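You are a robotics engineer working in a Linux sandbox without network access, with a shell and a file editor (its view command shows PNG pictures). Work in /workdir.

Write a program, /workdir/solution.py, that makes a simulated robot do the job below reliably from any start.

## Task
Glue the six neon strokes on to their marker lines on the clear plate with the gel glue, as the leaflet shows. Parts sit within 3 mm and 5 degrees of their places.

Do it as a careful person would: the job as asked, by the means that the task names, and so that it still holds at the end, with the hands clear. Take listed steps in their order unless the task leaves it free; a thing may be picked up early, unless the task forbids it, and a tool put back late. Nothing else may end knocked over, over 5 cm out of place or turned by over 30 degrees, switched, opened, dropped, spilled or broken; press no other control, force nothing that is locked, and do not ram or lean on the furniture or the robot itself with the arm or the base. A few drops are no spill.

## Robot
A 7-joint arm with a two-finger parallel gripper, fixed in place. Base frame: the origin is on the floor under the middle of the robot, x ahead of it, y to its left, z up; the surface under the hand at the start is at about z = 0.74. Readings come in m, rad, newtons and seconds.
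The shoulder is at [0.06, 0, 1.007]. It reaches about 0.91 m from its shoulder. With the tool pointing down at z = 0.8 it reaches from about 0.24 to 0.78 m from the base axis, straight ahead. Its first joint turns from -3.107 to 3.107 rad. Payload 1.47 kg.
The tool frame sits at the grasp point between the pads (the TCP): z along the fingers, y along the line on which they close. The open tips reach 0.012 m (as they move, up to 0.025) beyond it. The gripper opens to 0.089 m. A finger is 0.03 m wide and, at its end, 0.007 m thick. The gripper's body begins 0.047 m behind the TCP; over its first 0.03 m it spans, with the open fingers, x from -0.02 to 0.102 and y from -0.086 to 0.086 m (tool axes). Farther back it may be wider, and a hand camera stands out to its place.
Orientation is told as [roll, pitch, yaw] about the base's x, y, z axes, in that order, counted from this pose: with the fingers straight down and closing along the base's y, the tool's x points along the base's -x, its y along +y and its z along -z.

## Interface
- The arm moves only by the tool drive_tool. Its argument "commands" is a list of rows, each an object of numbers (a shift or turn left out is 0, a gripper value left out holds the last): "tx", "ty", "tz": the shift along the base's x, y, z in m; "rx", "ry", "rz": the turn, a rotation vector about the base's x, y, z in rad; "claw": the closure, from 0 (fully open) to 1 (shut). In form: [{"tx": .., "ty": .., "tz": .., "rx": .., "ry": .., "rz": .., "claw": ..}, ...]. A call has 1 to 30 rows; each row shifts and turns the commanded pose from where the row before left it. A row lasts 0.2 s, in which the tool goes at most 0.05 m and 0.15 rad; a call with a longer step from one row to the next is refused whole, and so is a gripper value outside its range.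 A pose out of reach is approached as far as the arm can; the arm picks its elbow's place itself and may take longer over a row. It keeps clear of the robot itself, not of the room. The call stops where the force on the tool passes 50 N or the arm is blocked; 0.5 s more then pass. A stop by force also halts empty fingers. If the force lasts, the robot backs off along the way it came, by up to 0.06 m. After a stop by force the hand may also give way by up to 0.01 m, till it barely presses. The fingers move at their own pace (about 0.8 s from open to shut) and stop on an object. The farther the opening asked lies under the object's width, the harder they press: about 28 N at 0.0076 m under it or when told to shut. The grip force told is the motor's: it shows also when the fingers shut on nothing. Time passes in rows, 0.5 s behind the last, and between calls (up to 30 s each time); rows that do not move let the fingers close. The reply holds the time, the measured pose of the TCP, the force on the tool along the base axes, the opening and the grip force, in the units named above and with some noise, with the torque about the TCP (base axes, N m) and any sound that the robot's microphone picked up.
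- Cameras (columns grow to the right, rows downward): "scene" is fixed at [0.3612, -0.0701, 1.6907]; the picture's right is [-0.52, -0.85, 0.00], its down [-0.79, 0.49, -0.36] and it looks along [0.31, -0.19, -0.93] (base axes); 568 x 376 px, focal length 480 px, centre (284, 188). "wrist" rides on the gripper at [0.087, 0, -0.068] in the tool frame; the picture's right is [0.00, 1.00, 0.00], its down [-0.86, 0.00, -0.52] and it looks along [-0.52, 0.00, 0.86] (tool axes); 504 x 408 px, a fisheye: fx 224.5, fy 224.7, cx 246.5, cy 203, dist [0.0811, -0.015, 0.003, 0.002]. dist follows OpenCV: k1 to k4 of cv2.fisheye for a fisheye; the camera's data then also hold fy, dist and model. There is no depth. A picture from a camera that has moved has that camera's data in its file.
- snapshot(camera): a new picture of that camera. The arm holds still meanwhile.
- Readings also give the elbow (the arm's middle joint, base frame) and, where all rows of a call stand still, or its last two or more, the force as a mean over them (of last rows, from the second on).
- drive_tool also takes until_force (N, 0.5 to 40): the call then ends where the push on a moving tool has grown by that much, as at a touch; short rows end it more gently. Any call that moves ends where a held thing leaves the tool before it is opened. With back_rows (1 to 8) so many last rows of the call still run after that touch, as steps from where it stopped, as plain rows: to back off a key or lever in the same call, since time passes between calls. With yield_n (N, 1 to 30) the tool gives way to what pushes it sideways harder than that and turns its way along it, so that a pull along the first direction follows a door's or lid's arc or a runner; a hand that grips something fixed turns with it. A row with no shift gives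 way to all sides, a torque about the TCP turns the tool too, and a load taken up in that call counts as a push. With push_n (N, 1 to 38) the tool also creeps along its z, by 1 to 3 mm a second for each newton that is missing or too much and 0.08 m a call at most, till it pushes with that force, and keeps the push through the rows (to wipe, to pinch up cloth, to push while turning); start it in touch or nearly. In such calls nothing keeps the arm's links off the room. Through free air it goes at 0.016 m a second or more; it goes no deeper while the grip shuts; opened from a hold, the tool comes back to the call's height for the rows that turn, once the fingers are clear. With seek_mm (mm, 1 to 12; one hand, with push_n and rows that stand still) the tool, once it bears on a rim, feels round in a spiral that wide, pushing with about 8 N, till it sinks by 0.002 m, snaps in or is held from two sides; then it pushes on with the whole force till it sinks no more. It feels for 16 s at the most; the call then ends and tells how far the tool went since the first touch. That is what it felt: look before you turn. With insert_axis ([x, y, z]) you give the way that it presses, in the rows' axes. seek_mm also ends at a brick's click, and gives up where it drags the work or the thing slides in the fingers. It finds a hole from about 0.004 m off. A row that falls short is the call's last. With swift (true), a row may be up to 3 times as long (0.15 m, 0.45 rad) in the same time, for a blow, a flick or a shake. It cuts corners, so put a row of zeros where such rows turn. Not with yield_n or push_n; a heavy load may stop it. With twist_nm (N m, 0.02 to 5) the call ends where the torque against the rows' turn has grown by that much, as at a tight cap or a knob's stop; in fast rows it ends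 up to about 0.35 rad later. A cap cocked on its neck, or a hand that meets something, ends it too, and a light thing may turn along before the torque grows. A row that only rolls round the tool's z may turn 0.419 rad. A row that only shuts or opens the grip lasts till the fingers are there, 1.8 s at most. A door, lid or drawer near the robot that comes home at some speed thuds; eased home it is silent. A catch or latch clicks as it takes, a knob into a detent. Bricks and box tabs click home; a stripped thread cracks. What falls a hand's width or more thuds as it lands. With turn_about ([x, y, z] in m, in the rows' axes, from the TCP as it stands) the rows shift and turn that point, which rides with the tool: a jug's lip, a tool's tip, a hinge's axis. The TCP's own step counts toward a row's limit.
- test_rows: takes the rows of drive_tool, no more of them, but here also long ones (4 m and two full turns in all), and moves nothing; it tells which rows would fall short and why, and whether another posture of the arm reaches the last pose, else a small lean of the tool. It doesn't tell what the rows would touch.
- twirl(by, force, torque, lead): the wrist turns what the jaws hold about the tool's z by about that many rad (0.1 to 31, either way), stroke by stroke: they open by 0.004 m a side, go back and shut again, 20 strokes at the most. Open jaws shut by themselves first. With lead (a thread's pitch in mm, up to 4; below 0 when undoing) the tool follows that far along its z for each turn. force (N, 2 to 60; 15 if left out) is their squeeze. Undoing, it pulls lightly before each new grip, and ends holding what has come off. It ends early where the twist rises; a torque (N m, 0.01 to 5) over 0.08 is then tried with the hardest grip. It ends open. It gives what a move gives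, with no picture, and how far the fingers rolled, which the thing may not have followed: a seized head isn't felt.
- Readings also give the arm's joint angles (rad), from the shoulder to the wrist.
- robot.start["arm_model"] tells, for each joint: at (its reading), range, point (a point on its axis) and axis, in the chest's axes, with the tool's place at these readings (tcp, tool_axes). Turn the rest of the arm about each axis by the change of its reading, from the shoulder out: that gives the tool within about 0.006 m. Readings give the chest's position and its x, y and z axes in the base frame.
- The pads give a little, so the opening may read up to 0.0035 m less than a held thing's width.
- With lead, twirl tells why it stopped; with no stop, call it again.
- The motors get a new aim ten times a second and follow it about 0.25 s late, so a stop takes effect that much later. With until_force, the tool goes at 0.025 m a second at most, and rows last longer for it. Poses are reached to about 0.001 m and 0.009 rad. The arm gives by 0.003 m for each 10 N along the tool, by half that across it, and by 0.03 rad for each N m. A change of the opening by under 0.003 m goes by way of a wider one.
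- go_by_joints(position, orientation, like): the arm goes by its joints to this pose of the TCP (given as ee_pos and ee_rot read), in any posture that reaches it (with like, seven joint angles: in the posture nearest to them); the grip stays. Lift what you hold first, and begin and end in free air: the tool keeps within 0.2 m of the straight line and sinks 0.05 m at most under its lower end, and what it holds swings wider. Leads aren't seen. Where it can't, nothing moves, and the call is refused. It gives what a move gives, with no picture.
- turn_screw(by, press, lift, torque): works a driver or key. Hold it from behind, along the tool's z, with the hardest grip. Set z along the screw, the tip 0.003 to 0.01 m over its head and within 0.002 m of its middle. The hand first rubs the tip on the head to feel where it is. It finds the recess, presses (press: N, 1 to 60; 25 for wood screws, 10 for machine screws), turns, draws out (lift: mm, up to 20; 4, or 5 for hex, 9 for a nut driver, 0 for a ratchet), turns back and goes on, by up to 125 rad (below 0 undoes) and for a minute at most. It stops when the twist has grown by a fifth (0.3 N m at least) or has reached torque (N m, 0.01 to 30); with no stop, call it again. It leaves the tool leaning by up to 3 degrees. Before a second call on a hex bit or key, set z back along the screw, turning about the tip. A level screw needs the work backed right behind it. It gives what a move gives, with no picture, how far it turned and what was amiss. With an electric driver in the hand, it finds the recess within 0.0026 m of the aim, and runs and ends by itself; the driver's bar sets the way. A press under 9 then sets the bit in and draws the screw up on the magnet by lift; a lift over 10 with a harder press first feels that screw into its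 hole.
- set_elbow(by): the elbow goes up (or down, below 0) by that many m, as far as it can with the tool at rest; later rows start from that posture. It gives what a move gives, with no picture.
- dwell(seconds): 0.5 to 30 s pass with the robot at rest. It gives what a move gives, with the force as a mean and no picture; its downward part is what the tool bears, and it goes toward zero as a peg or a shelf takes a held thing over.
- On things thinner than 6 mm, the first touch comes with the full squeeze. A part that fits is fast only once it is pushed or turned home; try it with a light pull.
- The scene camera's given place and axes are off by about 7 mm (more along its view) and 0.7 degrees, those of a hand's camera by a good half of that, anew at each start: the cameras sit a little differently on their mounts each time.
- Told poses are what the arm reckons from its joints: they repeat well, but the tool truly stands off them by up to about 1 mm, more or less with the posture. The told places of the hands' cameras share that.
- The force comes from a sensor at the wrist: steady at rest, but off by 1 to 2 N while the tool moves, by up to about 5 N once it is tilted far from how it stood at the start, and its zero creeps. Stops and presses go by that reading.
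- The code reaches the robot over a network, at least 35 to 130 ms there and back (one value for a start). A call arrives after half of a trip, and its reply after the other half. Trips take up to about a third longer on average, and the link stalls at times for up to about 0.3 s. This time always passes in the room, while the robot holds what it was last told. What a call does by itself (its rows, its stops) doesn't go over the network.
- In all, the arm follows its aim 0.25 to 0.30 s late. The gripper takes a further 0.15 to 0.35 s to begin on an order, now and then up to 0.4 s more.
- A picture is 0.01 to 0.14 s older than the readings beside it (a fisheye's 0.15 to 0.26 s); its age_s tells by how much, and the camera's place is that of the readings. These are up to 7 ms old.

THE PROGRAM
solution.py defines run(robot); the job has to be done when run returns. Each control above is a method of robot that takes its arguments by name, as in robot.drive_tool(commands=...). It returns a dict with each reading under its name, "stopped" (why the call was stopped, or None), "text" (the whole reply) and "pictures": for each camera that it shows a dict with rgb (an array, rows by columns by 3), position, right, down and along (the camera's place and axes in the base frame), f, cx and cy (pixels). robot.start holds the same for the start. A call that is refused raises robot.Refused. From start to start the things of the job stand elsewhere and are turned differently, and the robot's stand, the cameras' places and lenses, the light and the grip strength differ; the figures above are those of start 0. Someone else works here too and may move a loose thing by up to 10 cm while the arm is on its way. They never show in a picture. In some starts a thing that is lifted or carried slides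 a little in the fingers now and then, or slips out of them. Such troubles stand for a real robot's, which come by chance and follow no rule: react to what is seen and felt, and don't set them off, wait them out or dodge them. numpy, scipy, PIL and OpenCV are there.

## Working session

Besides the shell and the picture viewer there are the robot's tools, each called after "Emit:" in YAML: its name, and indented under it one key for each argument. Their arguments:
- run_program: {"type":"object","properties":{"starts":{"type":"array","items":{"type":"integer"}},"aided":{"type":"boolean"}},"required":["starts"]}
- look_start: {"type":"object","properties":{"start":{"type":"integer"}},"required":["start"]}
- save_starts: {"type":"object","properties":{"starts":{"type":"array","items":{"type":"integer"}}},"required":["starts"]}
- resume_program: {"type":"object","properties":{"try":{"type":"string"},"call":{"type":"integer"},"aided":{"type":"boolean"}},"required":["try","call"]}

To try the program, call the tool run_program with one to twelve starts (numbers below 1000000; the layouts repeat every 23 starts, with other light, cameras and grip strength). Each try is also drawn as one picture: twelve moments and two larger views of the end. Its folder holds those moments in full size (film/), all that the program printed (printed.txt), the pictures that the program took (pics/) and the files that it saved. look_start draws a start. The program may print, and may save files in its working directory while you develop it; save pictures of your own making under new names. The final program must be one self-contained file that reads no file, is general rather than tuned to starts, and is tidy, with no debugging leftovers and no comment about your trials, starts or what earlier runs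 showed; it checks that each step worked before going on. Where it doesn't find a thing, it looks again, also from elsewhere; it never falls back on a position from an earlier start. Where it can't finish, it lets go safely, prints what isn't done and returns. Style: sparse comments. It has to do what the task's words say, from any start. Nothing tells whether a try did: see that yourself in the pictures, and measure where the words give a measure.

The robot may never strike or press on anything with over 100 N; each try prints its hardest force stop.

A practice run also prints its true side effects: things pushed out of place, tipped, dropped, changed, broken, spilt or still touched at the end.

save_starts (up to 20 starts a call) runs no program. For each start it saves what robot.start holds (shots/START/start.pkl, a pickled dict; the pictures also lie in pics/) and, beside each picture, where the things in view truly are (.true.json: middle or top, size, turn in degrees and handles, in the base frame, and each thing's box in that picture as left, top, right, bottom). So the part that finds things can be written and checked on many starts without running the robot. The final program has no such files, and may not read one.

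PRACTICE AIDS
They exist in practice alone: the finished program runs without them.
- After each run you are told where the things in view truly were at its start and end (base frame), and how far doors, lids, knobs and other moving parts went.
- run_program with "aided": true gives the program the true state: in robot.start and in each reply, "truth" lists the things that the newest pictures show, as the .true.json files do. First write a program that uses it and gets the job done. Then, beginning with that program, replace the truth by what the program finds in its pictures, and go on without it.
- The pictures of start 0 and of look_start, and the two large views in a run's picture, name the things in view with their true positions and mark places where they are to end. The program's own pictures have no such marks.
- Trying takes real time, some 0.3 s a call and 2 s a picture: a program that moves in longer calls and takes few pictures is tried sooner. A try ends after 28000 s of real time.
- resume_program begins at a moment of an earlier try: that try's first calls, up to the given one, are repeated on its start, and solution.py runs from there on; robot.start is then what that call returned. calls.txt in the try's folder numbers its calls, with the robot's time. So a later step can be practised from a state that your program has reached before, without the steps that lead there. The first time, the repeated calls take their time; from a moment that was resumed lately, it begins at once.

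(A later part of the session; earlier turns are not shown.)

```bash
cd /workdir; cat src/70_job.py
```

```text
# ---------------------------------------------------------------- the job

TOLERANCE = 3 * MM, np.radians(5)
WET_TIME, FETCH_TIME, SET_TIME = 56.0, 15.0, 16.5
HOVER, CARRY, HOP = 0.06, 0.032, 7 * MM
PRESSED = 0.7 * MM  # by how much a gentle touch reads low
# by how much a way may be raised, and pulled towards the robot
DETOURS = [(0, 0), (0, 0.05), (0.012, 0), (0, 0.11), (0.04, 0), (0.04, 0.05), (0.09, 0.03), (0.09, 0.09), (0.16, 0.16)]
# winding, lean, and the hand's place from the plate: ahead, to the left, up
WIDE_VIEWS = [(0.3, 0.0, -0.17, -0.17, 0.25), (0.3, 0.0, -0.17, 0.19, 0.25), (0.3, 0.3, -0.03, 0.28, 0.22),
              (0.3, 0.3, -0.03, 0.0, 0.22), (0.3, 0.3, -0.05, -0.26, 0.22)]
VARIANTS = [(0, 0, 0, 0, 0), (0.5, 0, 0, 0.07, 0), (-0.6, 0, 0, -0.07, 0)]
CLOSE_VIEWS = [(0.4, 0.35, -0.03, -0.01, 0.12), (0.4, -0.2, 0.02, 0.01, 0.09), (2.0, 0.0, -0.01, 0.02, 0.09),
               (3.3, 0.0, -0.03, 0.0, 0.11), (4.6, 0.0, 0.0, -0.02, 0.09)]


def viewpoint(plate, winding, lean, *offset):
    p = plate[:3, 3] + offset
    return within_reach(hand(p, bearing(p) + winding, lean))


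def offset_between(A, B):
    d = change(A, B)
    return norm(d[:3]), norm(d[3:])


class Job:
    def __init__(self, robot):
        self.arm = Arm(robot)
        self.room = None
        self.glued = {}
        self.held = None
        self.in_hand = None
        self.width = 0.0
        self.winding = 0.0
        self.dry_at = 0.0
        self.dot_rounds = dict.fromkeys(STROKES, 0)

    @property
    def loose(self):
        return [s for s in STROKES if s not in self.glued]

    # ------------------------------------------------------------ getting about

    def route(self, goal, opening):
        """The lowest clear way to the goal."""
        points, least, step = hand_points(round(max(opening, self.arm.opening), 3)), 0.065, 0.045
        if self.held:
            hull, step = apply(self.in_hand, self.held.hull), 0.028
            points = np.vstack([points, hull])
            least = CARRY - min((hull @ T[2, :3]).min() for T in (self.arm.aim, goal))
        for height, pull in DETOURS:
            across = sweep(self.arm.polar, to_polar(goal), self.room.table + least + height, pull)
            way = in_steps([self.arm.aim, *across, goal], step)
            gaps = [self.room.clearance(apply(T, points), [self.held]) for T in way]
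            ends = np.minimum(gaps[0] + 2 * MM * np.arange(len(way)), gaps[-1] + 2 * MM * np.arange(len(way))[::-1])
            if np.all(gaps >= np.minimum(ends, 6 * MM) - 1e-6):
                break
        dbg("route", height, pull, len(way)) if self.held else 0  # dbg
        return way

    def travel(self, goal, opening=None):
        way = self.route(goal, opening or 0)
        if not self.arm.can_follow(way):
            dbg("cannot follow", self.arm.reading["joint angles"])  # dbg
            self.refold(to_polar(goal))
            way = self.route(goal, opening or 0)
        self.arm.move(way, opening=opening, rest=1)

    def refold(self, towards):
        """Go up and back, and from there by the joints into the plain posture."""
        here = self.arm.polar
        high = np.array([0.45, here[1], 1.0, 0, 0, np.clip(here[5], 0.3, 2 * np.pi - 0.3)])
        self.arm.follow(self.route(from_polar(high), 0))
        high[[1, 5]] = towards[[1, 5]]
        self.arm.refold(from_polar(high))

    def pictures(self, plate, places):
        views = []
        for place in places:
            goal = viewpoint(plate, *place)
            if self.room:
                self.travel(goal, 0.0)
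            else:
                self.arm.move(sweep(self.arm.polar, to_polar(goal), 0.9, 0) + [goal], opening=0.0, rest=2)
            views.append(self.arm.look())
        return views

    # ------------------------------------------------------------ looking round

    def spot_plate(self):
        arm = self.arm
        spots = [spot_plate(arm.view(p, name)) for name, p in arm.robot.start["pictures"].items()]
        for b in (0.0, 0.6, -0.6):
            if max(spots)[0] > 0.6:
                break
            arm.refold(from_polar([0.45, b, 1.05, 0, 0, 0.4]))
            arm.wait(0.5)
            spots += [spot_plate(arm.look(name)) for name in arm.mounts]
        score, x, y, yaw = max(spots)
        if score < 0.5:
            raise Trouble("the marked plate is not to be seen")
        return flat_pose(x, y, TABLE_Z + PLATE_RISE, yaw)

    def feel_level(self, plate):
        """The plate's height, by a touch of the shut fingers on a bare part of it."""
        spot = apply(plate, (0.065, -0.045, finger_reach(0) + 8 * MM))
        goal = hand(spot, bearing(spot) + 4.6)
        self.arm.move(sweep(self.arm.polar, to_polar(goal), spot[2] + 0.03, 0) + [goal], rest=1)
        if not self.arm.feel(shifted(goal, -0.02 * UP), step=1.5 * MM):
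            raise Trouble("the plate was not felt")
        force = self.arm.wait(0.5)
        level = self.arm.tool[2, 3] - finger_reach(0) + PRESSED
        dbg("level", round(level, 4), "fit", round(plate[2, 3], 4), force)  # dbg
        self.arm.rise(0.07)
        return level

    def survey(self, attempt):
        plate = self.spot_plate()
        self.arm.refold(from_polar([0.42, bearing(plate[:3, 3]), 1.0, 0, 0, 0.3]))
        views = self.pictures(plate, [*np.add(WIDE_VIEWS, VARIANTS[attempt]), *CLOSE_VIEWS])
        plate = calibrate(views, plate, False)
        plate[2, 3] = self.feel_level(plate)
        plate = calibrate(views, plate, True)
        holder = find_holder(views, plate[2, 3] - PLATE_RISE + HOLDER_FLOOR)
        if holder is None:
            raise Trouble("the glue bottle is not to be seen")
        self.room = Room(plate, holder, find_leaflets(views, plate), bare_table(views))
        self.find_strokes(views, STROKES)
        dbg_survey(self, views)  # dbg

    def find_strokes(self, views, strokes):
        for stroke in strokes:
            T = find(stroke, views, self.room.table)
            if T is not None:
                self.room.forget(stroke)
                self.room.things[stroke] = T
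        self.room.note_clutter()

    def examine(self, thing, place):
        """Look closely from four sides; gives the shape that the thing shows there, or None."""
        room, views = self.room, []
        for winding in (0.5, 2.0, 4.3, 5.8)[::1 if self.arm.polar[5] < np.pi else -1]:
            goal = hand(at_height(place[:2], room.table + 0.085), bearing(place) + winding) @ pose((-0.015, 0, 0))
            for _ in range(25):
                if not room.allows(goal, 0.08):
                    goal = within_reach(shifted(goal, 0.01 * (UP / 3 - outward(place))))
            self.travel(goal, 0.08)
            views.append(self.arm.look())
        room.forget(thing)
        score, shape, T = make_out(thing, views, room)
        if score < 0.55:
            return None
        room.things[shape] = T if shape is thing else facing(shape, views, T)
        if self.arm.contorted:
            self.refold(self.arm.polar)
        return shape

    def locate(self, thing):
        """The shape that the thing shows now; the table is looked over if its place is not known."""
        room = self.room
        shape = next((s for s in room.things if s.name == thing.name), None)
        for variant in VARIANTS:
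            if shape:
                break
            views = self.pictures(room.plate, np.add(WIDE_VIEWS, variant))
            self.find_strokes(views, [s for s in self.loose if s is not thing and FALLEN.get(s) not in room.things])
            if thing is BOTTLE and find(BOTTLE_IN_HOLDER, views, room.holder[2, 3]) is not None:
                return BOTTLE_IN_HOLDER
            score, _, T = make_out(thing, views, room)
            shape = score > 0.33 and self.examine(thing, T[:3, 3])
        if not shape:
            raise Trouble(f"the {thing.name} is not to be seen")
        return shape

    def trim_plate(self, view):
        plate, marks = track_plate(view, self.room.plate, self.loose)
        dbg("plate", marks, show(inverse(self.room.plate) @ plate)[[0, 1, 5]])  # dbg
        if marks >= 8:
            self.room.plate = plate
            self.room.things.update({stroke: plate @ place for stroke, place in self.glued.items()})

    # ------------------------------------------------------------ holding things

    def grasp(self, thing, width, meant, T):
        """Close on the thing at T; the hand was meant to stand at meant, and the pads centre what they close on."""
        self.arm.fingers(0.0)
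        if not -4 * MM < self.arm.opening - width < 3 * MM:
            self.arm.fingers(width + 0.012)
            raise Trouble(f"the fingers did not close on the {thing.name}")
        missed = (inverse(meant) @ self.arm.tool)[:3, 3] * [1, 0, 1]
        self.held, self.in_hand, self.width = thing, shifted(inverse(meant) @ T, -missed), width

    def release(self, opening):
        self.arm.fingers(opening)
        self.held = None

    @property
    def held_at(self):
        return self.arm.tool @ self.in_hand

    def still_holding(self):
        if self.arm.opening < self.width - 4.5 * MM:
            self.held = None
        return self.held is not None

    def confirm_hold(self):
        name = self.held.name
        if not self.still_holding():
            raise Trouble(f"the {name} slipped out of the fingers")

    def look_at_held(self):
        self.confirm_hold()
        return self.arm.look()

    def hover(self, grip):
        """Go over the shape and see just where it is; tells whether the grip still suits."""
        room, shape = self.room, grip.shape
        T = room.things[shape]
        self.travel(within_reach(shifted(grip.taking(T), HOVER * UP)), grip.spread)
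        view = self.arm.look()
        score, seen = refit(shape, [view], T, ON_LEVEL, room.others(shape))
        dbg("over", shape.name, round(score, 2), show(inverse(T) @ seen)[[0, 1, 5]], dbg_err(shape, seen), "cost", round(grip.cost, 2))  # dbg
        if score < (0.75 if room.flat_on_table(shape) and shape in STROKES else 0.45):
            room.forget(shape)
            self.find_strokes([view], [shape] if shape in STROKES else [])
            return False
        room.things[shape] = seen
        distance, angle = offset_between(T, seen)
        return distance < 3 * MM and angle < 0.05 or distance < 0.01 and angle < 0.15 and grip.can_take(room, seen)

    def holds_fast(self, width):
        """Nudge what stands between the fingers both ways: if glued, it runs the plate into its stops."""
        arm, start, opening = self.arm, self.arm.aim, self.arm.opening
        arm.fingers(width - 3 * MM)
        fast = True
        for way in (1, -1):
            fast = fast and arm.feel(shifted(start, way * 6 * MM * start[:3, 1] * [1, 1, 0]), force=3, step=MM)
            dbg("pull", show(inverse(start) @ arm.tool)[1], arm.reading["wrist_force"], arm.opening)  # dbg
        arm.feel(start, force=6)
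        arm.fingers(opening)
        return fast

    def take(self, grip):
        arm, room, shape = self.arm, self.room, grip.shape
        T = room.things[shape]
        goal = grip.taking(T)
        near = shifted(goal, shape.height * UP)
        arm.move([shifted(goal, LIFT * UP), near], 0.02)
        arm.settle((0, 0, 0), near[:3, 3])
        arm.feel(shifted(arm.aim, -shape.height * UP), force=3, step=4 * MM)
        if arm.tool[2, 3] - goal[2, 3] > max(4 * MM, shape.height / 2 - 5 * MM):
            room.forget(shape)
            raise Trouble(f"the fingers met something at the {shape.name}")
        if room.by_the_plate(apply(T, shape.hull)).any() and self.holds_fast(grip.width):
            raise Stuck(f"the {shape.name} has stuck to the plate where it fell")
        self.grasp(shape, grip.width, goal, goal @ inverse(grip.holding(T)) @ T)
        dbg("took", show(inverse(goal) @ arm.tool), arm.reading["wrist_force"])  # dbg
        room.forget(shape)
        arm.rise(max(room.table + CARRY - T[2, 3], 0.02))

    def carry(self, T):
        """Bring the held thing over T, low enough for a fall to do no harm; gives a picture."""
        foot = apply(T, self.held.hull)[:, 2].min()
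        self.travel(within_reach(shifted(T @ inverse(self.in_hand), (self.room.table + CARRY - foot) * UP)))
        return self.look_at_held()

    def lower(self, T, force=10.0, depth=0.7 * MM):
        """Press the held thing down at T, which also levels it; gives how much too high the hand stays."""
        arm, goal = self.arm, T @ inverse(self.in_hand)
        arm.move([shifted(goal, max(arm.aim[2, 3] - goal[2, 3], 0.02) * UP)], 0.02)
        if not arm.feel(shifted(goal, 6 * MM * UP), force, 5 * MM) and self.still_holding():
            arm.settle(self.in_hand[:3, 3], T[:3, 3] + 6 * MM * UP)
            arm.feel(shifted(arm.aim, (goal[2, 3] - depth - arm.tool[2, 3]) * UP), force)
        dbg("down", show(inverse(T) @ self.held_at), arm.reading["wrist_force"])  # dbg
        self.confirm_hold()
        return arm.tool[2, 3] - goal[2, 3]

    def leave(self, T):
        self.room.things[self.held] = T
        self.release(self.width + 0.005)

    def set_aside(self, T):
        self.carry(T)
        if self.lower(T) > 5 * MM:
            # Held loosely, it gives in the fingers.
            self.arm.fingers(self.width - 1.5 * MM)
            self.arm.feel(T @ inverse(self.in_hand), force=15, step=4 * MM)
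        self.leave(T)
        self.arm.rise(LIFT)

    def lay_aside(self):
        room, shape = self.room, self.held

        def can_leave(T):
            return room.allows(T @ inverse(self.in_hand), round(self.width + 0.005, 3), [shape], LIFT)

        wanted = [grip for grip, _ in placing_ways(room, shape)] if shape in STROKES else []
        for grips_after in (wanted, []):
            rest = resting_place(room, shape, grips_after, can_leave, self.arm.tool[:3, 3])
            if rest is not None:
                return self.set_aside(rest)
        raise Trouble(f"there is no room to put the {shape.name} down")

    def ready_way(self, shape, ways):
        """Hover over the shape with the first of these grips that can take it. If none can, it is laid
        somewhere better; then, or if it is not as expected, None is given."""
        room, T = self.room, self.room.things[shape]
        way = next((way for way in ways if room.flat_on_table(shape) and way[0].can_take(room, T)), None)
        if way:
            return way if self.hover(way[0]) else None
        grip, rest = staging_way(room, shape, [way[0] for way in ways])
        if self.hover(grip):
            self.take(grip)
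            self.set_aside(rest)
            if shape not in STROKES:
                self.examine(shape.thing, rest[:3, 3])
        return None

    # ------------------------------------------------------------ the glue

    def check_bottle(self):
        """Look how the bottle sits in the fingers; gives the picture."""
        view, start, pinch = self.look_at_held(), self.held_at, pinch_of(BOTTLE, self.in_hand)
        score, T = 0.0, start
        for sag, spread in ((0, SAGGED), (0.012, SAGGED), (0.024, SAGGED), (0.036, SAGGED), (0, SWUNG), (0.02, SWUNG)):
            if score < 0.75:
                fit = refit(BOTTLE, [view], start @ pose(-sag * UP), spread, pivot=pinch)
                score, T = max((score, T), fit, key=lambda f: f[0])
        dbg("hold", BOTTLE.name, round(score, 2), show(inverse(start) @ T), round(self.arm.opening, 4), "old", dbg_err(BOTTLE, start), "new", dbg_err(BOTTLE, T))  # dbg
        if score > 0.5 and norm((T - start)[:3, 3]) > 3.5 * MM:
            self.in_hand = inverse(self.arm.tool) @ T
        return view

    def take_bottle(self, grip, winding):
        arm, room = self.arm, self.room
        standing = bottle_at(room.holder[:3, 3], winding)
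        goal = standing @ grip
        self.travel(goal @ pose((0, 0, -HOVER)), 0.05)
        score, seen = refit(BOTTLE_IN_HOLDER, [arm.look()], room.holder, UPRIGHT)
        dbg("holder", round(score, 2), show(inverse(room.holder) @ seen)[:2], dbg_err(BOTTLE, room.holder))  # dbg
        if score < 0.6:
            room.bottle_home = False
            raise Trouble("the glue bottle is not in its holder")
        arm.move([goal], 0.02)
        arm.settle((0, 0, 0), goal[:3, 3])
        self.grasp(BOTTLE, 2 * BOTTLE.RADIUS, goal, standing)
        self.winding, room.bottle_home = winding, False
        dbg("gripped", show(inverse(goal) @ arm.tool), arm.reading["wrist_force"])  # dbg
        arm.move([arm.raised(BOTTLE_LIFT + 0.025)], 0.02, rest=1)
        self.check_bottle()
        short = room.holder[2, 3] + BOTTLE_LIFT - self.held_at[2, 3]
        if short > 4 * MM:
            arm.rise(short)

    def nozzle_at(self, tip):
        return bottle_at(tip, self.winding) @ inverse(self.in_hand)

    def return_bottle(self):
        arm, floor = self.arm, self.room.holder[:3, 3]

        def short():
            return self.held_at[2, 3] - floor[2]

        for _ in range(3):
            self.travel(within_reach(self.nozzle_at(floor + (BOTTLE_LIFT + 0.02) * UP), 0.008))
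            self.check_bottle()
            arm.move([self.nozzle_at(floor + h * UP) for h in (BOTTLE_LIFT, 0.024)], 0.02)
            arm.settle(self.in_hand[:3, 3], floor + 0.024 * UP)
            arm.feel(shifted(arm.aim, -0.028 * UP), force=3, step=5 * MM)
            dbg("returned", show(inverse(pose(floor)) @ self.held_at)[:3], arm.reading["wrist_force"])  # dbg
            if 0.011 < short() < 0.022:
                arm.seek_down()
                dbg("sought", show(inverse(pose(floor)) @ self.held_at)[:3], arm.reading["stopped"])  # dbg
            if short() < 8 * MM:
                self.release(0.05)
                self.room.bottle_home = True
                arm.move([arm.aim @ pose((0, 0, -HOVER))], 0.03)
                return
            arm.rise(BOTTLE_LIFT - short())
        raise Trouble("the bottle did not go into its holder")

    def dab(self, dot):
        """Touch the nozzle to this spot from just above it; gives the time of the touch."""
        arm = self.arm
        if self.held_at[2, 3] - dot[2] < 2 * HOP or not arm.feel(self.nozzle_at(dot + HOP * UP), step=5 * MM):
            arm.settle(self.in_hand[:3, 3], dot + HOP * UP)
            if not arm.feel(shifted(arm.aim, -2 * HOP * UP)):
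                raise Trouble("the nozzle did not touch the plate")
        dbg("dot", show(inverse(pose(dot)) @ self.held_at)[:3], arm.reading["wrist_force"])  # dbg
        self.confirm_hold()
        sag = self.held_at[2, 3] + PRESSED - dot[2]
        if abs(sag) > 1.5 * MM:
            self.in_hand = self.in_hand @ pose(-sag * UP)
        return arm.time

    def dot_glue(self, stroke, next_winding):
        """Dot the stroke's line and put the bottle back; gives the time of the first dot."""
        arm, room = self.arm, self.room
        runs = stroke.dots + (0, 7, -7)[self.dot_rounds[stroke] % 3] * MM

        def line(s, height=0.0):
            return apply(room.plate @ stroke.home, at_height(stroke.along(s)[0], height))

        grip, winding = min(islice(bottle_ways(room, line(runs)), 4), default=(None, None),
                            key=lambda way: abs(way[1] % (2 * np.pi) - next_winding) + 10 * abs(way[1]))
        if grip is None:
            raise Trouble("the glue bottle is out of reach")
        self.take_bottle(grip, winding)
        self.travel(self.nozzle_at(line(runs[0], LIFT)))
        self.trim_plate(self.check_bottle())
        self.dot_rounds[stroke] += 1
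        first = self.dab(line(runs[0]))
        for a, b in zip(runs, runs[1:]):
            arm.move([self.nozzle_at(p) for p in line(np.linspace(a, b, int((b - a) / 0.02) + 2), HOP)], rest=1)
            self.dab(line(b))
        arm.move([arm.raised(LIFT), within_reach(self.nozzle_at(line(runs, LIFT).mean(0)))], 0.025, rest=1)
        view = self.check_bottle()
        seen = sum(dot_shows(view, room.plate, stroke, s) for s in runs)
        dbg("dots seen", seen, "of", len(runs))  # dbg
        self.return_bottle()
        if seen < len(runs) - 1:
            raise Trouble("the glue dots do not show on the line")
        return first

    def retrieve_bottle(self):
        """Find the dropped bottle and stand it in its holder again."""
        for _ in range(5):
            fallen = self.locate(BOTTLE)
            if fallen is BOTTLE_IN_HOLDER:
                self.room.bottle_home = True
                return
            way = self.ready_way(fallen, uprighting_ways(self.room))
            if way:
                grip, self.winding = way
                self.take(grip)
                self.held, self.in_hand = BOTTLE, self.in_hand @ fallen.upright
                return self.return_bottle()
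        raise Trouble("the glue bottle could not be picked up")

    # ------------------------------------------------------------ the strokes

    def stand_up(self, grip, spot, side):
        """Stand a fallen stroke on its cut end, take it anew by its walls and set it on its foot."""
        arm, fallen = self.arm, grip.shape
        T, way_round = on_end(grip, spot, side)
        self.take(grip)
        self.carry(T)
        if abs(self.lower(T, force=1.5, depth=4 * MM)) > 5 * MM:
            raise Trouble(f"the {fallen.name} would not stand on its end")
        self.release(TURNING_ROOM)
        dbg("on end", arm.reading["joint angles"])  # dbg
        arm.move(way_round, 0.02, rest=1)
        arm.settle((0, 0, 0), way_round[-1][:3, 3])
        arm.look()  # dbg
        dbg("round", arm.reading["joint angles"])  # dbg
        self.grasp(fallen.thing, 2 * HALF_WIDTH, way_round[-1], T @ fallen.upright)
        arm.rise(LIFT)
        self.lay_aside()

    def lay_ready(self, stroke):
        """Hover over the stroke, standing ready; gives a grip and the home that it can be taken to."""
        for _ in range(10):
            shape = self.locate(stroke)
            way = self.ready_way(shape, (placing_ways if shape is stroke else upending_ways)(self.room, shape))
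            if way and shape is stroke:
                return way
            if way:
                self.stand_up(*way)
        raise Trouble(f"the {stroke.name} could not be laid ready")

    def mount(self, stroke):
        arm, room = self.arm, self.room
        if arm.contorted:
            self.refold(arm.polar)
        grip, home = self.lay_ready(stroke)
        if arm.time > self.dry_at - FETCH_TIME:
            self.dry_at = self.dot_glue(stroke, arm.polar[5]) + WET_TIME
            grip, home = self.lay_ready(stroke)
        if arm.time > self.dry_at - FETCH_TIME:
            raise Trouble("the glue is too old")
        self.take(grip)
        view = self.carry(room.plate @ home)
        self.trim_plate(view)
        area = mismatch(stroke, view, self.held_at, room.others(stroke))
        dbg("carry", stroke.name, area, round(self.arm.opening, 4), dbg_err(stroke, self.held_at))  # dbg
        dbg("glue age", round(arm.time - self.dry_at + WET_TIME, 1))  # dbg
        if area > (100 if stroke.straight else 1200):
            raise Trouble(f"the {stroke.name} has slid in the fingers")
        self.dry_at = 0.0
        if self.lower(room.plate @ home) > 0.012:
            arm.rise(LIFT)
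            raise Trouble(f"the {stroke.name} met something above the plate")
        self.leave(room.plate @ home)
        self.trim_plate(arm.look())
        dbg("off", dbg_true(stroke))  # dbg
        arm.wait(SET_TIME)
        if not self.holds_fast(grip.width):
            raise Trouble(f"the {stroke.name} did not stick")
        self.glued[stroke] = home

    def misplaced(self):
        """Look over the finished sign; gives the strokes that are not seen to stand on their lines."""
        room, astray = self.room, []
        views = self.pictures(room.plate, CLOSE_VIEWS[2:])
        for stroke in STROKES:
            score, T = refit(stroke, views, room.things[stroke], ON_LEVEL, room.others(stroke))
            offsets = [offset_between(room.plate @ home, T) for home in stroke.homes]
            dbg("final", stroke.name, round(score, 2), np.array(min(offsets, key=lambda o: o[1])) * [1000, 57.3], dbg_true(stroke))  # dbg
            if score < 0.5 or not np.less(offsets, TOLERANCE).all(1).any():
                astray.append(stroke)
        return astray

    # ------------------------------------------------------------ the whole job

    def put_away(self):
        """Put away whatever is held and lift the hand clear."""
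        arm = self.arm
        if self.held:
            arm.wait(1.0)
        if self.still_holding():
            if self.held is BOTTLE:
                self.return_bottle()
            else:
                self.lay_aside()
        arm.follow([arm.raised(TABLE_Z + 0.09 - arm.aim[2, 3])], 0.02)

    def glue_on(self, stroke):
        self.put_away()
        if not self.room.bottle_home:
            self.retrieve_bottle()
        try:
            self.mount(stroke)
        except Stuck:
            if stroke not in self.room.things:
                raise
            self.glued[stroke] = inverse(self.room.plate) @ self.room.things[stroke]

    def persist(self, step, tries):
        for attempt in range(tries):
            try:
                return step(attempt)
            except (Trouble, self.arm.robot.Refused) as trouble:
                dbg("TROUBLE", trouble, "|", self.arm.reading["text"][-200:].replace("\n", " "))  # dbg
                self.arm.look()  # dbg
                self.arm.look("scene")  # dbg
                if attempt == tries - 1 or isinstance(trouble, Stuck):
                    raise
                print(f"{trouble}; trying again")

    def work(self):
        self.persist(self.survey, len(VARIANTS))
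        for stroke in STROKES:
            dbg("====", stroke.name)  # dbg
            self.persist(lambda _: self.glue_on(stroke), 8)
        self.put_away()
        for stroke in self.misplaced():
            print(f"not done: the {stroke.name} is glued on, but is not seen to stand on its line")
        self.refold(self.arm.polar)

    def give_up(self):
        """Leave nothing in the hand, and the hand clear."""
        arm = self.arm
        try:
            self.put_away()
        except (Trouble, arm.robot.Refused):
            if self.held:
                arm.feel(shifted(arm.aim, (TABLE_Z - arm.aim[2, 3]) * UP), force=3, step=5 * MM)
                self.release(self.width + 0.02)
            arm.follow([arm.raised(0.1)], 0.02)


def run(robot):
    job = Job(robot)
    dbg_start(job)  # dbg
    try:
        job.work()
    except (Trouble, robot.Refused) as trouble:
        job.give_up()
        print("stopped:", trouble)
        for stroke in job.loose:
            print(f"not done: the {stroke.name} is not glued on its line")
        if job.room and not job.room.bottle_home:
            print("not done: the glue bottle is not back in its holder")
    dbg_end(job)  # dbg
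```

```bash
cd /workdir; cat dev/dbg.py; cat dev/build.sh; cat dev/ed.py; cat dev/load.py; ls dev; cat dev/sum.py; ls runs* | head -50
```

```text
import pickle
DBG = dict(log=[], out=[], truth={}, job=None)
TN = dict(zip([s.name for s in STROKES] + ['glue bottle'], ['blue neon vee', 'long blue neon stroke', 'short green neon stroke', 'long green neon stroke', 'orange neon curl', 'pink neon hook', 'gel glue bottle']))
np.set_printoptions(precision=2, suppress=True, linewidth=170)
def show(T): return np.r_[T[:3, 3] * 1000, np.degrees(Rotation.from_matrix(T[:3, :3]).as_rotvec())].round(1)
def dbg(*a):
    line = f"{DBG['job'].arm.time:6.1f} p{len(DBG['log']) - 1} " + ' '.join(map(str, a))
    DBG['out'].append(line); open('out.txt', 'a').write(line + '\n')
def dbg_start(job): DBG.update(job=job, log=[], out=[], truth={})
def dbg_look(arm, camera):
    r = arm.robot.snapshot(camera=camera); job = DBG['job']
    DBG['truth'] = {t['name']: t for t in r.get('truth') or []}
    DBG['log'].append(dict(cam=camera, pic=r['pictures'][camera], tool=arm.tool, told=arm.view(r['pictures'][camera], camera).told, opening=arm.opening, truth=r.get('truth'), time=arm.time, mount=arm.mounts['wrist'].copy(),
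        held=job.held and job.held.name, in_hand=job.in_hand, plate=job.room and job.room.plate, strokes=job.room and {s.name: T for s, T in job.room.things.items()}))
    return arm.view(r['pictures'][camera], camera)
def dbg_err(thing, T):
    t = {t['name']: t for t in DBG['job'].arm.reading.get('truth') or []}.get(TN[thing.name]) and DBG['truth'].get(TN[thing.name]) or DBG['truth'].get(TN[thing.name])
    if not t: return ''
    if isinstance(thing, Fallen): return f"err {((apply(T @ thing.upright, (0, 0, .0485 if thing.thing is BOTTLE else .008)) - t['centre']) * 1000).round(1)} tilt {t['tilt']}"
    if thing is BOTTLE: return f"err {((apply(T, (0, 0, .0485)) - t['centre']) * 1000).round(1)} tilt {t['tilt']}"
    k = thing.skin([0.0])[:, :2]; c = apply(T, np.r_[(k.min(0) + k.max(0)) / 2, .008])
    dy = np.degrees(wrap(yaw_of(T) - np.radians(t['yaw']))); dy = (dy + 90) % 180 - 90 if thing.straight else dy
    return f"err {((c - t['centre']) * 1000).round(1)} {dy:.0f} tilt {t['tilt']}"
def dbg_survey(job, views):
    dbg('survey', show(job.room.plate), 'found', len(job.room.things), 'leaflets', [show(l)[[0, 1, 5]].tolist() for l in job.room.leaflets], 'mount', job.arm.mounts['wrist'] * 1000)
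def dbg_end(job):
    pickle.dump(DBG['log'], open('log.pkl', 'wb'))
def dbg_true(stroke):
    t, p = DBG['truth'].get(TN[stroke.name]), DBG['truth'].get('marked clear plate')
    if not t or not p: return ''
    k = stroke.skin([0.0])[:, :2]; c = apply(flat_pose(*p['centre'], np.radians(p['yaw'])) @ stroke.home, np.r_[(k.min(0) + k.max(0)) / 2, .01])
    return f"TRUE {((t['centre'] - c) * 1000).round(1)} {t['yaw'] - p['yaw']} tilt {t['tilt']}"
#!/bin/bash
# build.sh [final | extra.py ...]
cd /workdir
python3 - "$@" <<'P'
import sys,glob
final=sys.argv[1:]==['final']
files=sorted(glob.glob('src/*.py'))+([] if final else ['dev/dbg.py']+sys.argv[1:])
text='\n\n\n'.join(open(f).read().strip('\n') for f in files)+'\n'
if final: text=''.join(l for l in text.splitlines(True) if not l.rstrip().endswith('# dbg'))
open('solution.py','w').write(text)
P
python3 -c "exec(open('/workdir/solution.py').read())"
def sub(path, old, new):
    path='/workdir/'+path; t=open(path).read()
    assert t.count(old)==1, (path, t.count(old), old[:70])
    open(path,'w').write(t.replace(old,new))
def between(path, a, b, new):
    path='/workdir/'+path; t=open(path).read()
    i=t.index(a); j=t.index(b,i) if b else len(t)
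    open(path,'w').write(t[:i]+new+t[j:])
H,V,S,G,A,R,J=('src/'+n+'.py' for n in ('10_head','20_view','30_strokes','35_things','50_arm','60_room','70_job'))
import glob,pickle,numpy as np
for f in sorted(glob.glob('/workdir/src/*.py')): exec(compile(open(f).read(),f,'exec'))
np.set_printoptions(precision=2,suppress=True,linewidth=170)
def load(path):
    L=pickle.load(open(path,'rb')); m={'wrist':np.zeros(6),'scene':np.zeros(6)}; T={}
    for l in L:
        l['v']=mkview(l['pic'],m[l['cam']],l['tool'])
        for t in l.get('truth') or []: T[t['name']]=t
    return L,T
TN=dict(zip([s.name for s in STROKES],['blue neon vee','long blue neon stroke','short green neon stroke','long green neon stroke','orange neon curl','pink neon hook']))
def true_pose(s,t):
    c=np.array(t.get('middle',t.get('centre'))); yaw=np.radians(t['turn'] if 'turn' in t else t['yaw'])
    k=s.skin([0.0])[:,:2]; bb=(k.min(0)+k.max(0))/2
    return flat_pose(c[0],c[1],c[2]-0.008,yaw)@pose(at_height(-bb,0))
def survey(n):
    L,T=load(glob.glob(f'/workdir/runs/01[56]_start{n}/log.pkl')[0])
    W=[l['v'] for l in L if l['cam']=='wrist']
    p=T['marked clear plate']; c=p.get('middle',p.get('centre'))
    P=calibrate(W,flat_pose(c[0],c[1],.747,-np.pi/2),True)
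    return L,T,P
def tile(v,s,S,extra=(),size=250,outline=None):
    px=v.project(apply(S,s.core)); c=(px.min(0)+px.max(0))/2; h=max((px.max(0)-px.min(0)).max()/2+24,22); k=size/2/h
    M=np.array([[k,0,size/2-k*c[0]],[0,k,size/2-k*c[1]]]); im=cv2.warpAffine(v.rgb[...,::-1].copy(),M,(size,size),flags=cv2.INTER_CUBIC)
    g=np.stack(np.meshgrid(np.arange(size),np.arange(size)),-1).reshape(-1,2); g=(g-M[:,2])/k
    for X,col in [(S,(0,0,255))]+[(e,(0,255,255)) for e in extra]:
        m=(s.gaps(apply(inverse(X),v.camera[:3,3]),v.rays(g)@X[:3,:3])<0).reshape(size,size).astype(np.uint8)
        cv2.drawContours(im,cv2.findContours(m,cv2.RETR_LIST,cv2.CHAIN_APPROX_NONE)[0],-1,col,1)
    if outline is not None:
        for q in outline: cv2.circle(im,tuple(np.int32(q*k+M[:,2]+.5)),1,(255,255,255),-1)
    return im[::-1,::-1].copy()
def sheet(tiles,cols=6,path='/tmp/a.png'):
    while len(tiles)%cols: tiles.append(tiles[0]*0)
    cv2.imwrite(path,np.vstack([np.hstack(tiles[k:k+cols]) for k in range(0,len(tiles),cols)]))
import json
from PIL import Image
def picview(f,mount,C):
    d=json.load(open(f[:-4]+'.json')); d['rgb']=np.array(Image.open(f).convert('RGB')); v=mkview(d,mount,None); v.tool=v.told@inverse(C); return v
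def show(T): return np.r_[T[:3,3]*1000,np.degrees(Rotation.from_matrix(T[:3,:3]).as_rotvec())].round(1)

def make_room(n):
    L,T,P=survey(n); W=[l['v'] for l in L if l['cam']=='wrist']
    R=Room(P,find(BOTTLE_IN_HOLDER,W,.752),find_leaflets(W,P),bare_table(W))
    for s in STROKES: R.things[s]=true_pose(s,T[TN[s.name]])
    R.note_clutter(); return R
BYNAME={s.name:s for s in STROKES+[BOTTLE]}
def runlog(n):
    L=pickle.load(open(glob.glob(f'/workdir/runs/{n:03d}_*/log.pkl' if isinstance(n,int) else f'/workdir/runs/{n}/log.pkl')[0],'rb'))
    for l in L:
        l['v']=mkview(l['pic'],l['mount'] if l['cam']=='wrist' else np.zeros(6),l['tool'],l.get('told')); l['T']={t['name']:t for t in l.get('truth') or []}
    return L
def recal(d,dz=0):
    import re
    L=runlog(d); level=float(re.search(r'level ([\d.]+)',open(f'/workdir/runs/{d}/out.txt').read())[1])+dz
    W=[l for l in L if l['cam']=='wrist']; m=W[10]['mount'].copy(); M=inverse(W[0]['tool'])@W[0]['v'].told
    for l in W: l['v']=mkview(l['pic'],m,l['tool']); l['v'].told=l['tool']@M
    P=W[10]['plate'].copy(); P[2,3]=level
    return L,calibrate([l['v'] for l in W[:10]],P,True)
def centre(s,T):
    k=s.skin([0.0])[:,:2]; return apply(T,np.r_[(k.min(0)+k.max(0))/2,.008])
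def cases(*kinds):
    for d,kind,name,l,P in pickle.load(open('/tmp/cases.pkl','rb')):
        if kind in kinds:
            l['v']=mkview(l['pic'],l['mount'],l['tool']); l['v'].told=l['told']; yield d,kind,BYNAME.get(name),l,P

_View=View
def mkview(pic,mount,tool,told=None):
    v=_View(pic,told_place(pic) if told is None else told,mount); v.tool=tool; return v

def dbg(*a): print('  dbg',*a)
base.py
build.sh
cam.py
dbg.py
ed.py
exp_bond.py
exp_bond2.py
exp_bond3.py
exp_bond4.py
exp_fall.py
exp_flip.py
exp_grip.py
exp_post.py
exp_survey.py
load.py
mont.py
o.sh
ov.py
pv.py
sum.py
t1.py
t10.py
t11.py
t12.py
t13.py
t14.py
t15.py
t16.py
t17.py
t18.py
t19.py
t2.py
t20.py
t21.py
t22.py
t23.py
t24.py
t25.py
t26.py
t27.py
t28.py
t29.py
t3.py
t30.py
t31.py
t32.py
t33.py
t34.py
t35.py
t36.py
t37.py
t38.py
t39.py
t4.py
t40.py
t41.py
t42.py
t43.py
t44.py
t45.py
t46.py
t47.py
t5.py
t6.py
t7.py
t8.py
t9.py
w.py
w_both.py
w_bottle.py
w_strokes.py
import sys,glob,re
for d in sorted(glob.glob(f'/workdir/runs/{int(sys.argv[1]):03d}_*'),key=lambda d:int(d.split('start')[1])):
    if len(sys.argv)>2 and d.split('start')[1] not in sys.argv[2:]: continue
    print('#',d.split('/')[-1]); row=''; n=0; last=''
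    for l in open(d+'/out.txt'):
        l=l.rstrip(); w=l.split()
        if len(w)<3 or not w[1].startswith('p'): continue
        k=w[2]; odd=False
        if k=='====':
            if row: print(row)
            row='  '+' '.join(w[3:5])[:10].ljust(11)
        elif k=='glue': row+=f' age {w[4]}'
        elif k=='off': row+=' '+re.sub(r' +',' ',l[l.index('off')+9:])
        elif k=='pull': row+=f' n{w[3]}'
        elif k=='route':
            if w[3]!='0' or w[4]!='0': row+=f' r{w[3]}/{w[4]}'
        elif k=='level': print('  level',w[3],w[5])
        elif k=='hold':
            e=re.search(r'old err \[(.*?)\]',l); m=re.search(r'\[(.*?)\]',l)
            odd=float(w[5])<.7 or abs(float(m[1].split()[2]))>3.4 or (e and max(abs(float(x)) for x in e[1].split())>2.9)
        elif k=='carry':
            e=re.search(r'err \[(.*?)\]',l); odd=int(re.search(r' (\d+) 0\.',l)[1])>60 or (e and max(abs(float(x)) for x in e[1].split())>2.4)
        elif k=='over': odd=float(re.search(r' (\d\.\d+) \[',l)[1])<.8
        elif k=='stands': odd=float(w[3])<.75
        elif k=='dots': odd=w[4]!=w[6]
        elif k=='final':
            m=re.search(r' (\d\.\d+) \[(.*?)\](?: TRUE \[(.*?)\] (\S+) tilt (\d+))?',l); o=[float(x) for x in m[2].split()]; tr=[float(x) for x in (m[3] or '0 0 0').split()]; odd=float(m[1])<.7 or o[0]>2 or o[1]>2.5 or (tr[0]**2+tr[1]**2)**.5>2 or abs(tr[2])>1.5 or int(m[5] or 0)>1
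        elif k=='survey': odd='found 6' not in l
        elif k=='cannot': row+=' refold'
        elif k=='sought': row+=' sought'
        elif k not in('holder','gripped','plate','dot','returned','took','down','facing','on','round'): odd=True
        if odd and l[12:60]!=last:
            last=l[12:60]
            n+=1
            if n<22: print('    !',re.sub(r' +',' ',l.split('|')[0])[:210])
    print(row)
003_start0
004_start0
005_start0
006_start0
007_start0
008_start0
009_start0
010_start0
011_start0
012_start0
013_start1
013_start4
014_start4
015_start0
015_start1
015_start10
015_start11
015_start2
015_start3
015_start4
015_start5
015_start6
015_start7
015_start8
015_start9
016_start12
016_start13
016_start14
016_start15
016_start16
016_start17
016_start18
016_start19
016_start20
016_start21
016_start22
017_start2
018_start2
019_start2
020_start0
020_start1
020_start2
020_start5
021_start10
021_start11
021_start2
021_start4
021_start5
021_start6
021_start7
```

View /workdir/start0/pics/000_scene.png

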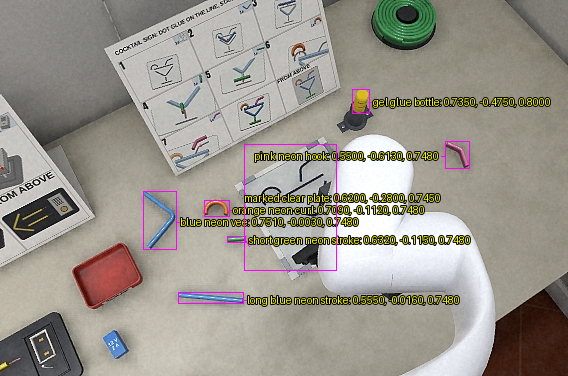

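```bash
cd /workdir; python3 dev/sum.py 32 3 11 14; cat dev/t38.py; cat dev/pv.py; cat dev/exp_fall.py; cat dev/w_strokes.py; ls runs | tail -30
```

```text
# 032_start3
  level 0.747 0.7466
  blue vee    age 39.7 [0. 0. 0.] 0.0 tilt 0 n2.0 n0.6
    !  207.5 p25 TROUBLE the arm did not get there (stopped in row 3: the held thing left the tool; the commanded pose is now the measured one) 
    !  230.5 p32 made out long blue stroke 0.98 Stroke [373.9 -29.4 740.5 -0.5 0.2 79. ]
    !  247.8 p36 made out long blue stroke 0.95 Stroke [373.7 -28.9 741.4 -0.5 -0.2 79. ]
  long blue   age 39.8 [ 0. -2. 0.] 180.0 tilt 0 n0.4 n0.4
    !  406.2 p52 TROUBLE the fingers did not close on the short green stroke 
    !  409.5 p55 over short green stroke 0.0 [0. 0. 0.] err [ 97.6 -25.8 4. ] -18 tilt 90 cost 0.0
    !  425.5 p60 made out short green stroke 0.98 Fallen [446.3 -43.1 739.7 1.3 -0.6 126.3]
    !  442.5 p64 made out short green stroke 0.99 Fallen [447.3 -42.7 740. 0.9 -0.5 125.7]
  short gree  age 29.3 [-1. -1. 0.] 0.0 tilt 1 n0.4 n-0.5
  long green  age 29.5 [-1. -1. 0.] 0.0 tilt 0 n-0.1 n-1.1
    !  730.9 p95 TROUBLE the arm did not get there (stopped in row 9: the held thing left the tool; the commanded pose is now the measured one) 
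    !  747.3 p102 made out orange curl 0.94 Stroke [638.3 -41.9 741.3 -0.7 -7. 115.5]
    !  764.6 p106 made out orange curl 0.99 Stroke [637.2 -42.8 742.3 -0.1 0.7 115.5]
    !  815.4 p113 hold glue bottle 0.77 [ 0. 0.2 -16.8 0. 0. -0. ] 0.0256 old err [ 1. -0.8 15.4] tilt 0 new err [ 1.1 -0.7 -1.4] tilt 0
    !  838.5 p115 carry orange curl 0 0.05 err [ 0.2 -3. 1.8] 159 tilt 179
  orange cur  sought age 44.6 [-1.4 3. 0. ] 201.0 tilt 180 n-0.1 n-0.2
    !  889.0 p120 hold glue bottle 0.81 [ 0. -0. -4.3 -0.1 0. 0. ] 0.0256 old err [ 0.4 -0.7 4.3] tilt 0 new err [ 0.4 -0.6 0. ] tilt 0
    !  962.6 p128 final long blue stroke 0.86 [2.52 0.18] TRUE [ 1. -2. 0.] 180.0 tilt 0
    !  962.6 p128 final long green stroke 0.81 [2.61 1.07] TRUE [ 0. -1. 0.] 0.0 tilt 0
    !  962.6 p128 final orange curl 0.88 [0.56 1.59] TRUE [-0.4 3. 0. ] 201.0 tilt 180
  pink hook   r0.012/0 age 29.5 [0. 0.6 0. ] 1.0 tilt 1 n0.9 n-0.0
# 032_start11
  level 0.7469 0.7458
    !  107.1 p16 TROUBLE the fingers did not close on the blue vee 
    !  110.5 p19 over blue vee 0.59 [ 32.1 -20.5 87.8] err [33.4 27.2 -0.1] 90 tilt 0 cost 0.0
  blue vee    age 47.3 [1. 1. 0.] 0.0 tilt 0 n0.5 n-1.0
  long blue   age 35.4 [0. 1. 0.] 180.0 tilt 0 n1.3 n0.2
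    !  295.5 p38 TROUBLE the arm did not get there (stopped in row 14: the held thing left the tool; the commanded pose is now the measured one) 
    !  315.3 p45 made out short green stroke 0.95 Fallen [ 585.2 -280.9 737.5 -6.1 5. 100.1]
    !  330.4 p49 made out short green stroke 0.99 Fallen [ 583.7 -280.2 740.7 -0. -0. 102.8]
    !  350.5 p50 TROUBLE the short green stroke slipped out of the fingers 
    !  376.4 p57 made out short green stroke 0.98 Stroke [ 474. -379.2 741.7 -6.3 -1.2 177.8]
    !  391.4 p61 made out short green stroke 0.97 Stroke [ 473.4 -379.3 742.4 1.5 -0.6 177.8]
    !  454.7 p69 carry short green stroke 0 0.0079 err [2.7 0.5 2.5] 0 tilt 180
  short gree  age 31.5 [-2. 0. 0.] 0.0 tilt 180 n0.9 n-0.0
  long green  age 30.8 [ 0. -1. 1.] 180.0 tilt 0 n-0.7 n-1.9
    !  592.1 p82 TROUBLE the arm did not get there (stopped in row 9: the held thing left the tool; the commanded pose is now the measured one) 
    !  608.2 p89 made out glue bottle 0.43 Fallen [639.7 554.3 750.6 0.6 -0.5 88.9]
    !  629.6 p93 made out glue bottle 0.47 Fallen [655.1 544. 726.3 0.4 -0.4 90.1]
    !  652.5 p98 made out glue bottle 0.61 Fallen [647.5 582.1 734.9 20.4 -21.8 92.8]
    !  672.0 p102 made out glue bottle 0.21 Fallen [533. 727. 732.6 -2.7 2.6 105.4]
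    !  690.1 p107 made out glue bottle 0.61 Fallen [ 758.1 -211.5 742.6 3.8 -2.9 95.4]
    !  706.9 p111 made out glue bottle 0.85 Fallen [ 761.9 -214.4 741.3 0.3 -0.3 90. ]
    !  755.2 p117 made out glue bottle 0.91 Fallen [640.9 54.5 740.5 0.1 -0.1 91.8]
    !  850.2 p126 TROUBLE the arm did not get there (stopped in row 8: the held thing left the tool; the commanded pose is now the measured one) 
    !  874.9 p133 made out orange curl 0.57 Stroke [694.8 121.6 753.5 -5.8 -9.2 103.8]
    !  892.8 p137 made out orange curl 0.24 Stroke [691.8 128.4 756.8 10.4 20.7 61.9]
    !  915.6 p142 made out orange curl 0.57 Stroke [696.1 129.1 754. -4.9 -17.5 64.8]
  orange cur  r0/0.05
# 032_start14
  level 0.7463 0.7452
    !  112.1 p17 carry blue vee 388 0.0079 err [0.1 1.4 1.9] -0 tilt 5
  blue vee    age 37.8 [0. 1. 2.] 0.0 tilt 5 n0.9 n-0.3
    !  183.2 p23 TROUBLE the arm did not get there (stopped in row 9: the held thing left the tool; the commanded pose is now the measured one) 
    !  208.0 p30 made out glue bottle 0.68 Fallen [701.4 4.7 743.9 -0.4 8.6 -6.7]
    !  225.2 p34 made out glue bottle 0.87 Fallen [704.2 4.5 745. 13.9 -1.4 173.4]
    !  279.1 p40 made out glue bottle 0.89 Fallen [ 574.3 -183.1 740.9 0.7 -0.7 90.6]
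  long blue   n6.2 n6.2 r0/0.11 sought age 40.1 [ 0. -1. 0.] 180.0 tilt 0 n-0.6 n-1.8
  short gree  r0.09/0.03 age 28.7 [-1. 0. 0.] 180.0 tilt 0 n-0.1 n-1.1
    !  558.0 p67 TROUBLE the glue bottle slipped out of the fingers 
    !  581.1 p74 made out glue bottle 0.73 Fallen [659.2 -53.2 738.2 -0.1 -0.3 5.7]
    !  596.9 p78 made out glue bottle 0.85 Fallen [660. -52.6 740.4 0.1 -0.6 5.8]
    !  644.8 p84 made out glue bottle 0.87 Fallen [ 580.7 -142.6 740.9 0.4 -0.4 90.1]
  long green  sought age 32.7 [ 0. -2. 0.] 0.0 tilt 0 n-0.6 n-1.9
  orange cur  age 34.3 [1.6 0. 0. ] 1.0 tilt 0 n0.4 n-0.6
    !  881.5 p107 hold glue bottle 0.93 [ 0. 0.3 -3.1 -0. 0. -0. ] 0.0256 old err [0. 0.1 3.4] tilt 1 new err [0.2 0.3 0.3] tilt 1
    !  884.6 p108 hold glue bottle 0.9 [ 0. 0.2 -3.3 0.1 -0. -0. ] 0.0256 old err [-0.2 0.9 3.3] tilt 1 new err [-0.2 1.1 -0. ] tilt 1
    !  962.1 p116 final blue vee 0.71 [1.85 0.11] TRUE [-1. 1. 2.] 0.0 tilt 5
    !  962.1 p116 final short green stroke 0.69 [0.33 0.75] TRUE [-1. 0. 0.] 181.0 tilt 0
    !  962.1 p116 final long green stroke 0.86 [2.34 0.31] TRUE [ 0. -2. 0.] 1.0 tilt 0
  pink hook   age 29.5 [ 0. -0.4 0. ] 0.0 tilt 0 n-1.0 n-1.9
exec(open('/workdir/dev/load.py').read())
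import sys
# t38.py name size run:idx ...  crops round the truth
name=sys.argv[1]; half=float(sys.argv[2]); tiles=[]
for a in sys.argv[3:]:
    d,idx=a.split(':'); L=runlog(d)
    for i in idx.split(','):
        l=L[int(i)]; t=l['T'].get(TN.get(name,name)) or [x for k,x in l['T'].items() if name in k][0]; v=l['v']
        c=v.project(np.array(t['centre'])); h=half*v.focal[0]/norm(np.array(t['centre'])-v.camera[:3,3]); k=170/h
        im=cv2.warpAffine(v.rgb[...,::-1].copy(),np.array([[k,0,170-k*c[0]],[0,k,170-k*c[1]]]),(340,340),flags=cv2.INTER_CUBIC)[::-1,::-1].copy()
        cv2.putText(im,f"{d[-7:]} {i} tilt {t['tilt']}",(4,16),0,.5,(0,0,255),1); tiles.append(im)
sheet(tiles,4)
exec(open('/workdir/dev/load.py').read())
import sys
# pv.py run cols scale idx... [crop=l,t,r,b]
L=runlog(sys.argv[1]); cols=int(sys.argv[2]); sc=float(sys.argv[3]); crop=None; tiles=[]
for a in sys.argv[4:]:
    if a.startswith('crop='): crop=list(map(int,a[5:].split(',')))
for a in sys.argv[4:]:
    if a.startswith('crop='): continue
    l=L[int(a)]; im=np.asarray(l['pic']['rgb'])[...,::-1]
    if l['cam']=='wrist':
        im=im[::-1,::-1]
    else: im=cv2.resize(im,(504,408))
    if crop: im=im[crop[1]:crop[3],crop[0]:crop[2]]
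    im=cv2.resize(np.ascontiguousarray(im),None,fx=sc,fy=sc,interpolation=cv2.INTER_CUBIC); cv2.putText(im,f"{a} {l['time']:.0f}s",(4,16),0,.55,(0,0,255),1); tiles.append(im)
sheet(tiles,cols)
import traceback
def truth_of(job, thing):
    for cam in ('wrist', 'scene'):
        t = [t for t in job.arm.robot.snapshot(camera=cam)['truth'] if t['name'] == TN[thing.name]]
        if t: return t[0]
    return dict(tilt=None, centre=None)
def attempt(job, f):
    for k in range(4):
        try:
            job.put_away(); job.room.bottle_home or job.retrieve_bottle(); return f()
        except Trouble as e:
            dbg('TROUBLE', e); job.arm.look(); job.arm.look('scene')
def run(robot):
    job = Job(robot); dbg_start(job); job.survey(0); arm, room = job.arm, job.room
    rng = np.random.default_rng(int(room.plate[0, 3] * 1e5))
    try:
        if 'bottle' in WHAT:
            grip, winding = next(bottle_ways(room, [room.plate[:3, 3]]))
            job.take_bottle(grip, winding); share = rng.uniform(0.3, 1.0)
            job.travel(job.nozzle_at(room.holder[:3, 3] * (1 - share) + room.plate[:3, 3] * share + 0.05 * UP)); job.release(0.06); arm.wait(3)
            t = truth_of(job, BOTTLE); dbg('==== dropped', t['tilt'], t['centre'])
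            attempt(job, lambda: 0)
            t = truth_of(job, BOTTLE); dbg('RESULT bottle', room.bottle_home, t['tilt'], t['centre'], room.holder[:3, 3])
        for s in STROKES[2:3] if 'strokes' in WHAT else []:
            T = room.things[s]
            g = next((g for g in sorted(grips(s), key=lambda g: g.cost) if g.cost == 0 and g.can_take(room, T)), None)
            if g is None: continue
            P = shifted(g.taking(T), 9 * MM * UP); job.travel(shifted(P, 0.04 * UP), 0.03); arm.move([P], 0.02)
            side = P[:3, 1] * rng.choice([-1, 1]); arm.move([shifted(P, side * 0.02)], 0.01); arm.fingers(0.05); arm.rise(0.04)
            t = truth_of(job, s); dbg('==== toppled', s.name, t['tilt'], side)
            if t['tilt'] < 45: continue
            way = attempt(job, lambda: job.lay_ready(s))
            t = truth_of(job, s); dbg('RESULT', s.name, bool(way), t['tilt'])
    except Exception as e: dbg('ERROR', traceback.format_exc()[-700:])
    dbg_end(job)
WHAT='strokes'
026_start6
026_start7
027_start10
027_start12
027_start5
028_start10
028_start2
028_start5
029_start10
029_start12
029_start2
029_start5
029_start6
029_start7
030_start11
030_start14
030_start16
030_start17
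030_start22
030_start3
030_start8
031_start14
031_start22
031_start3
032_start11
032_start14
032_start16
032_start17
032_start3
032_start8
```

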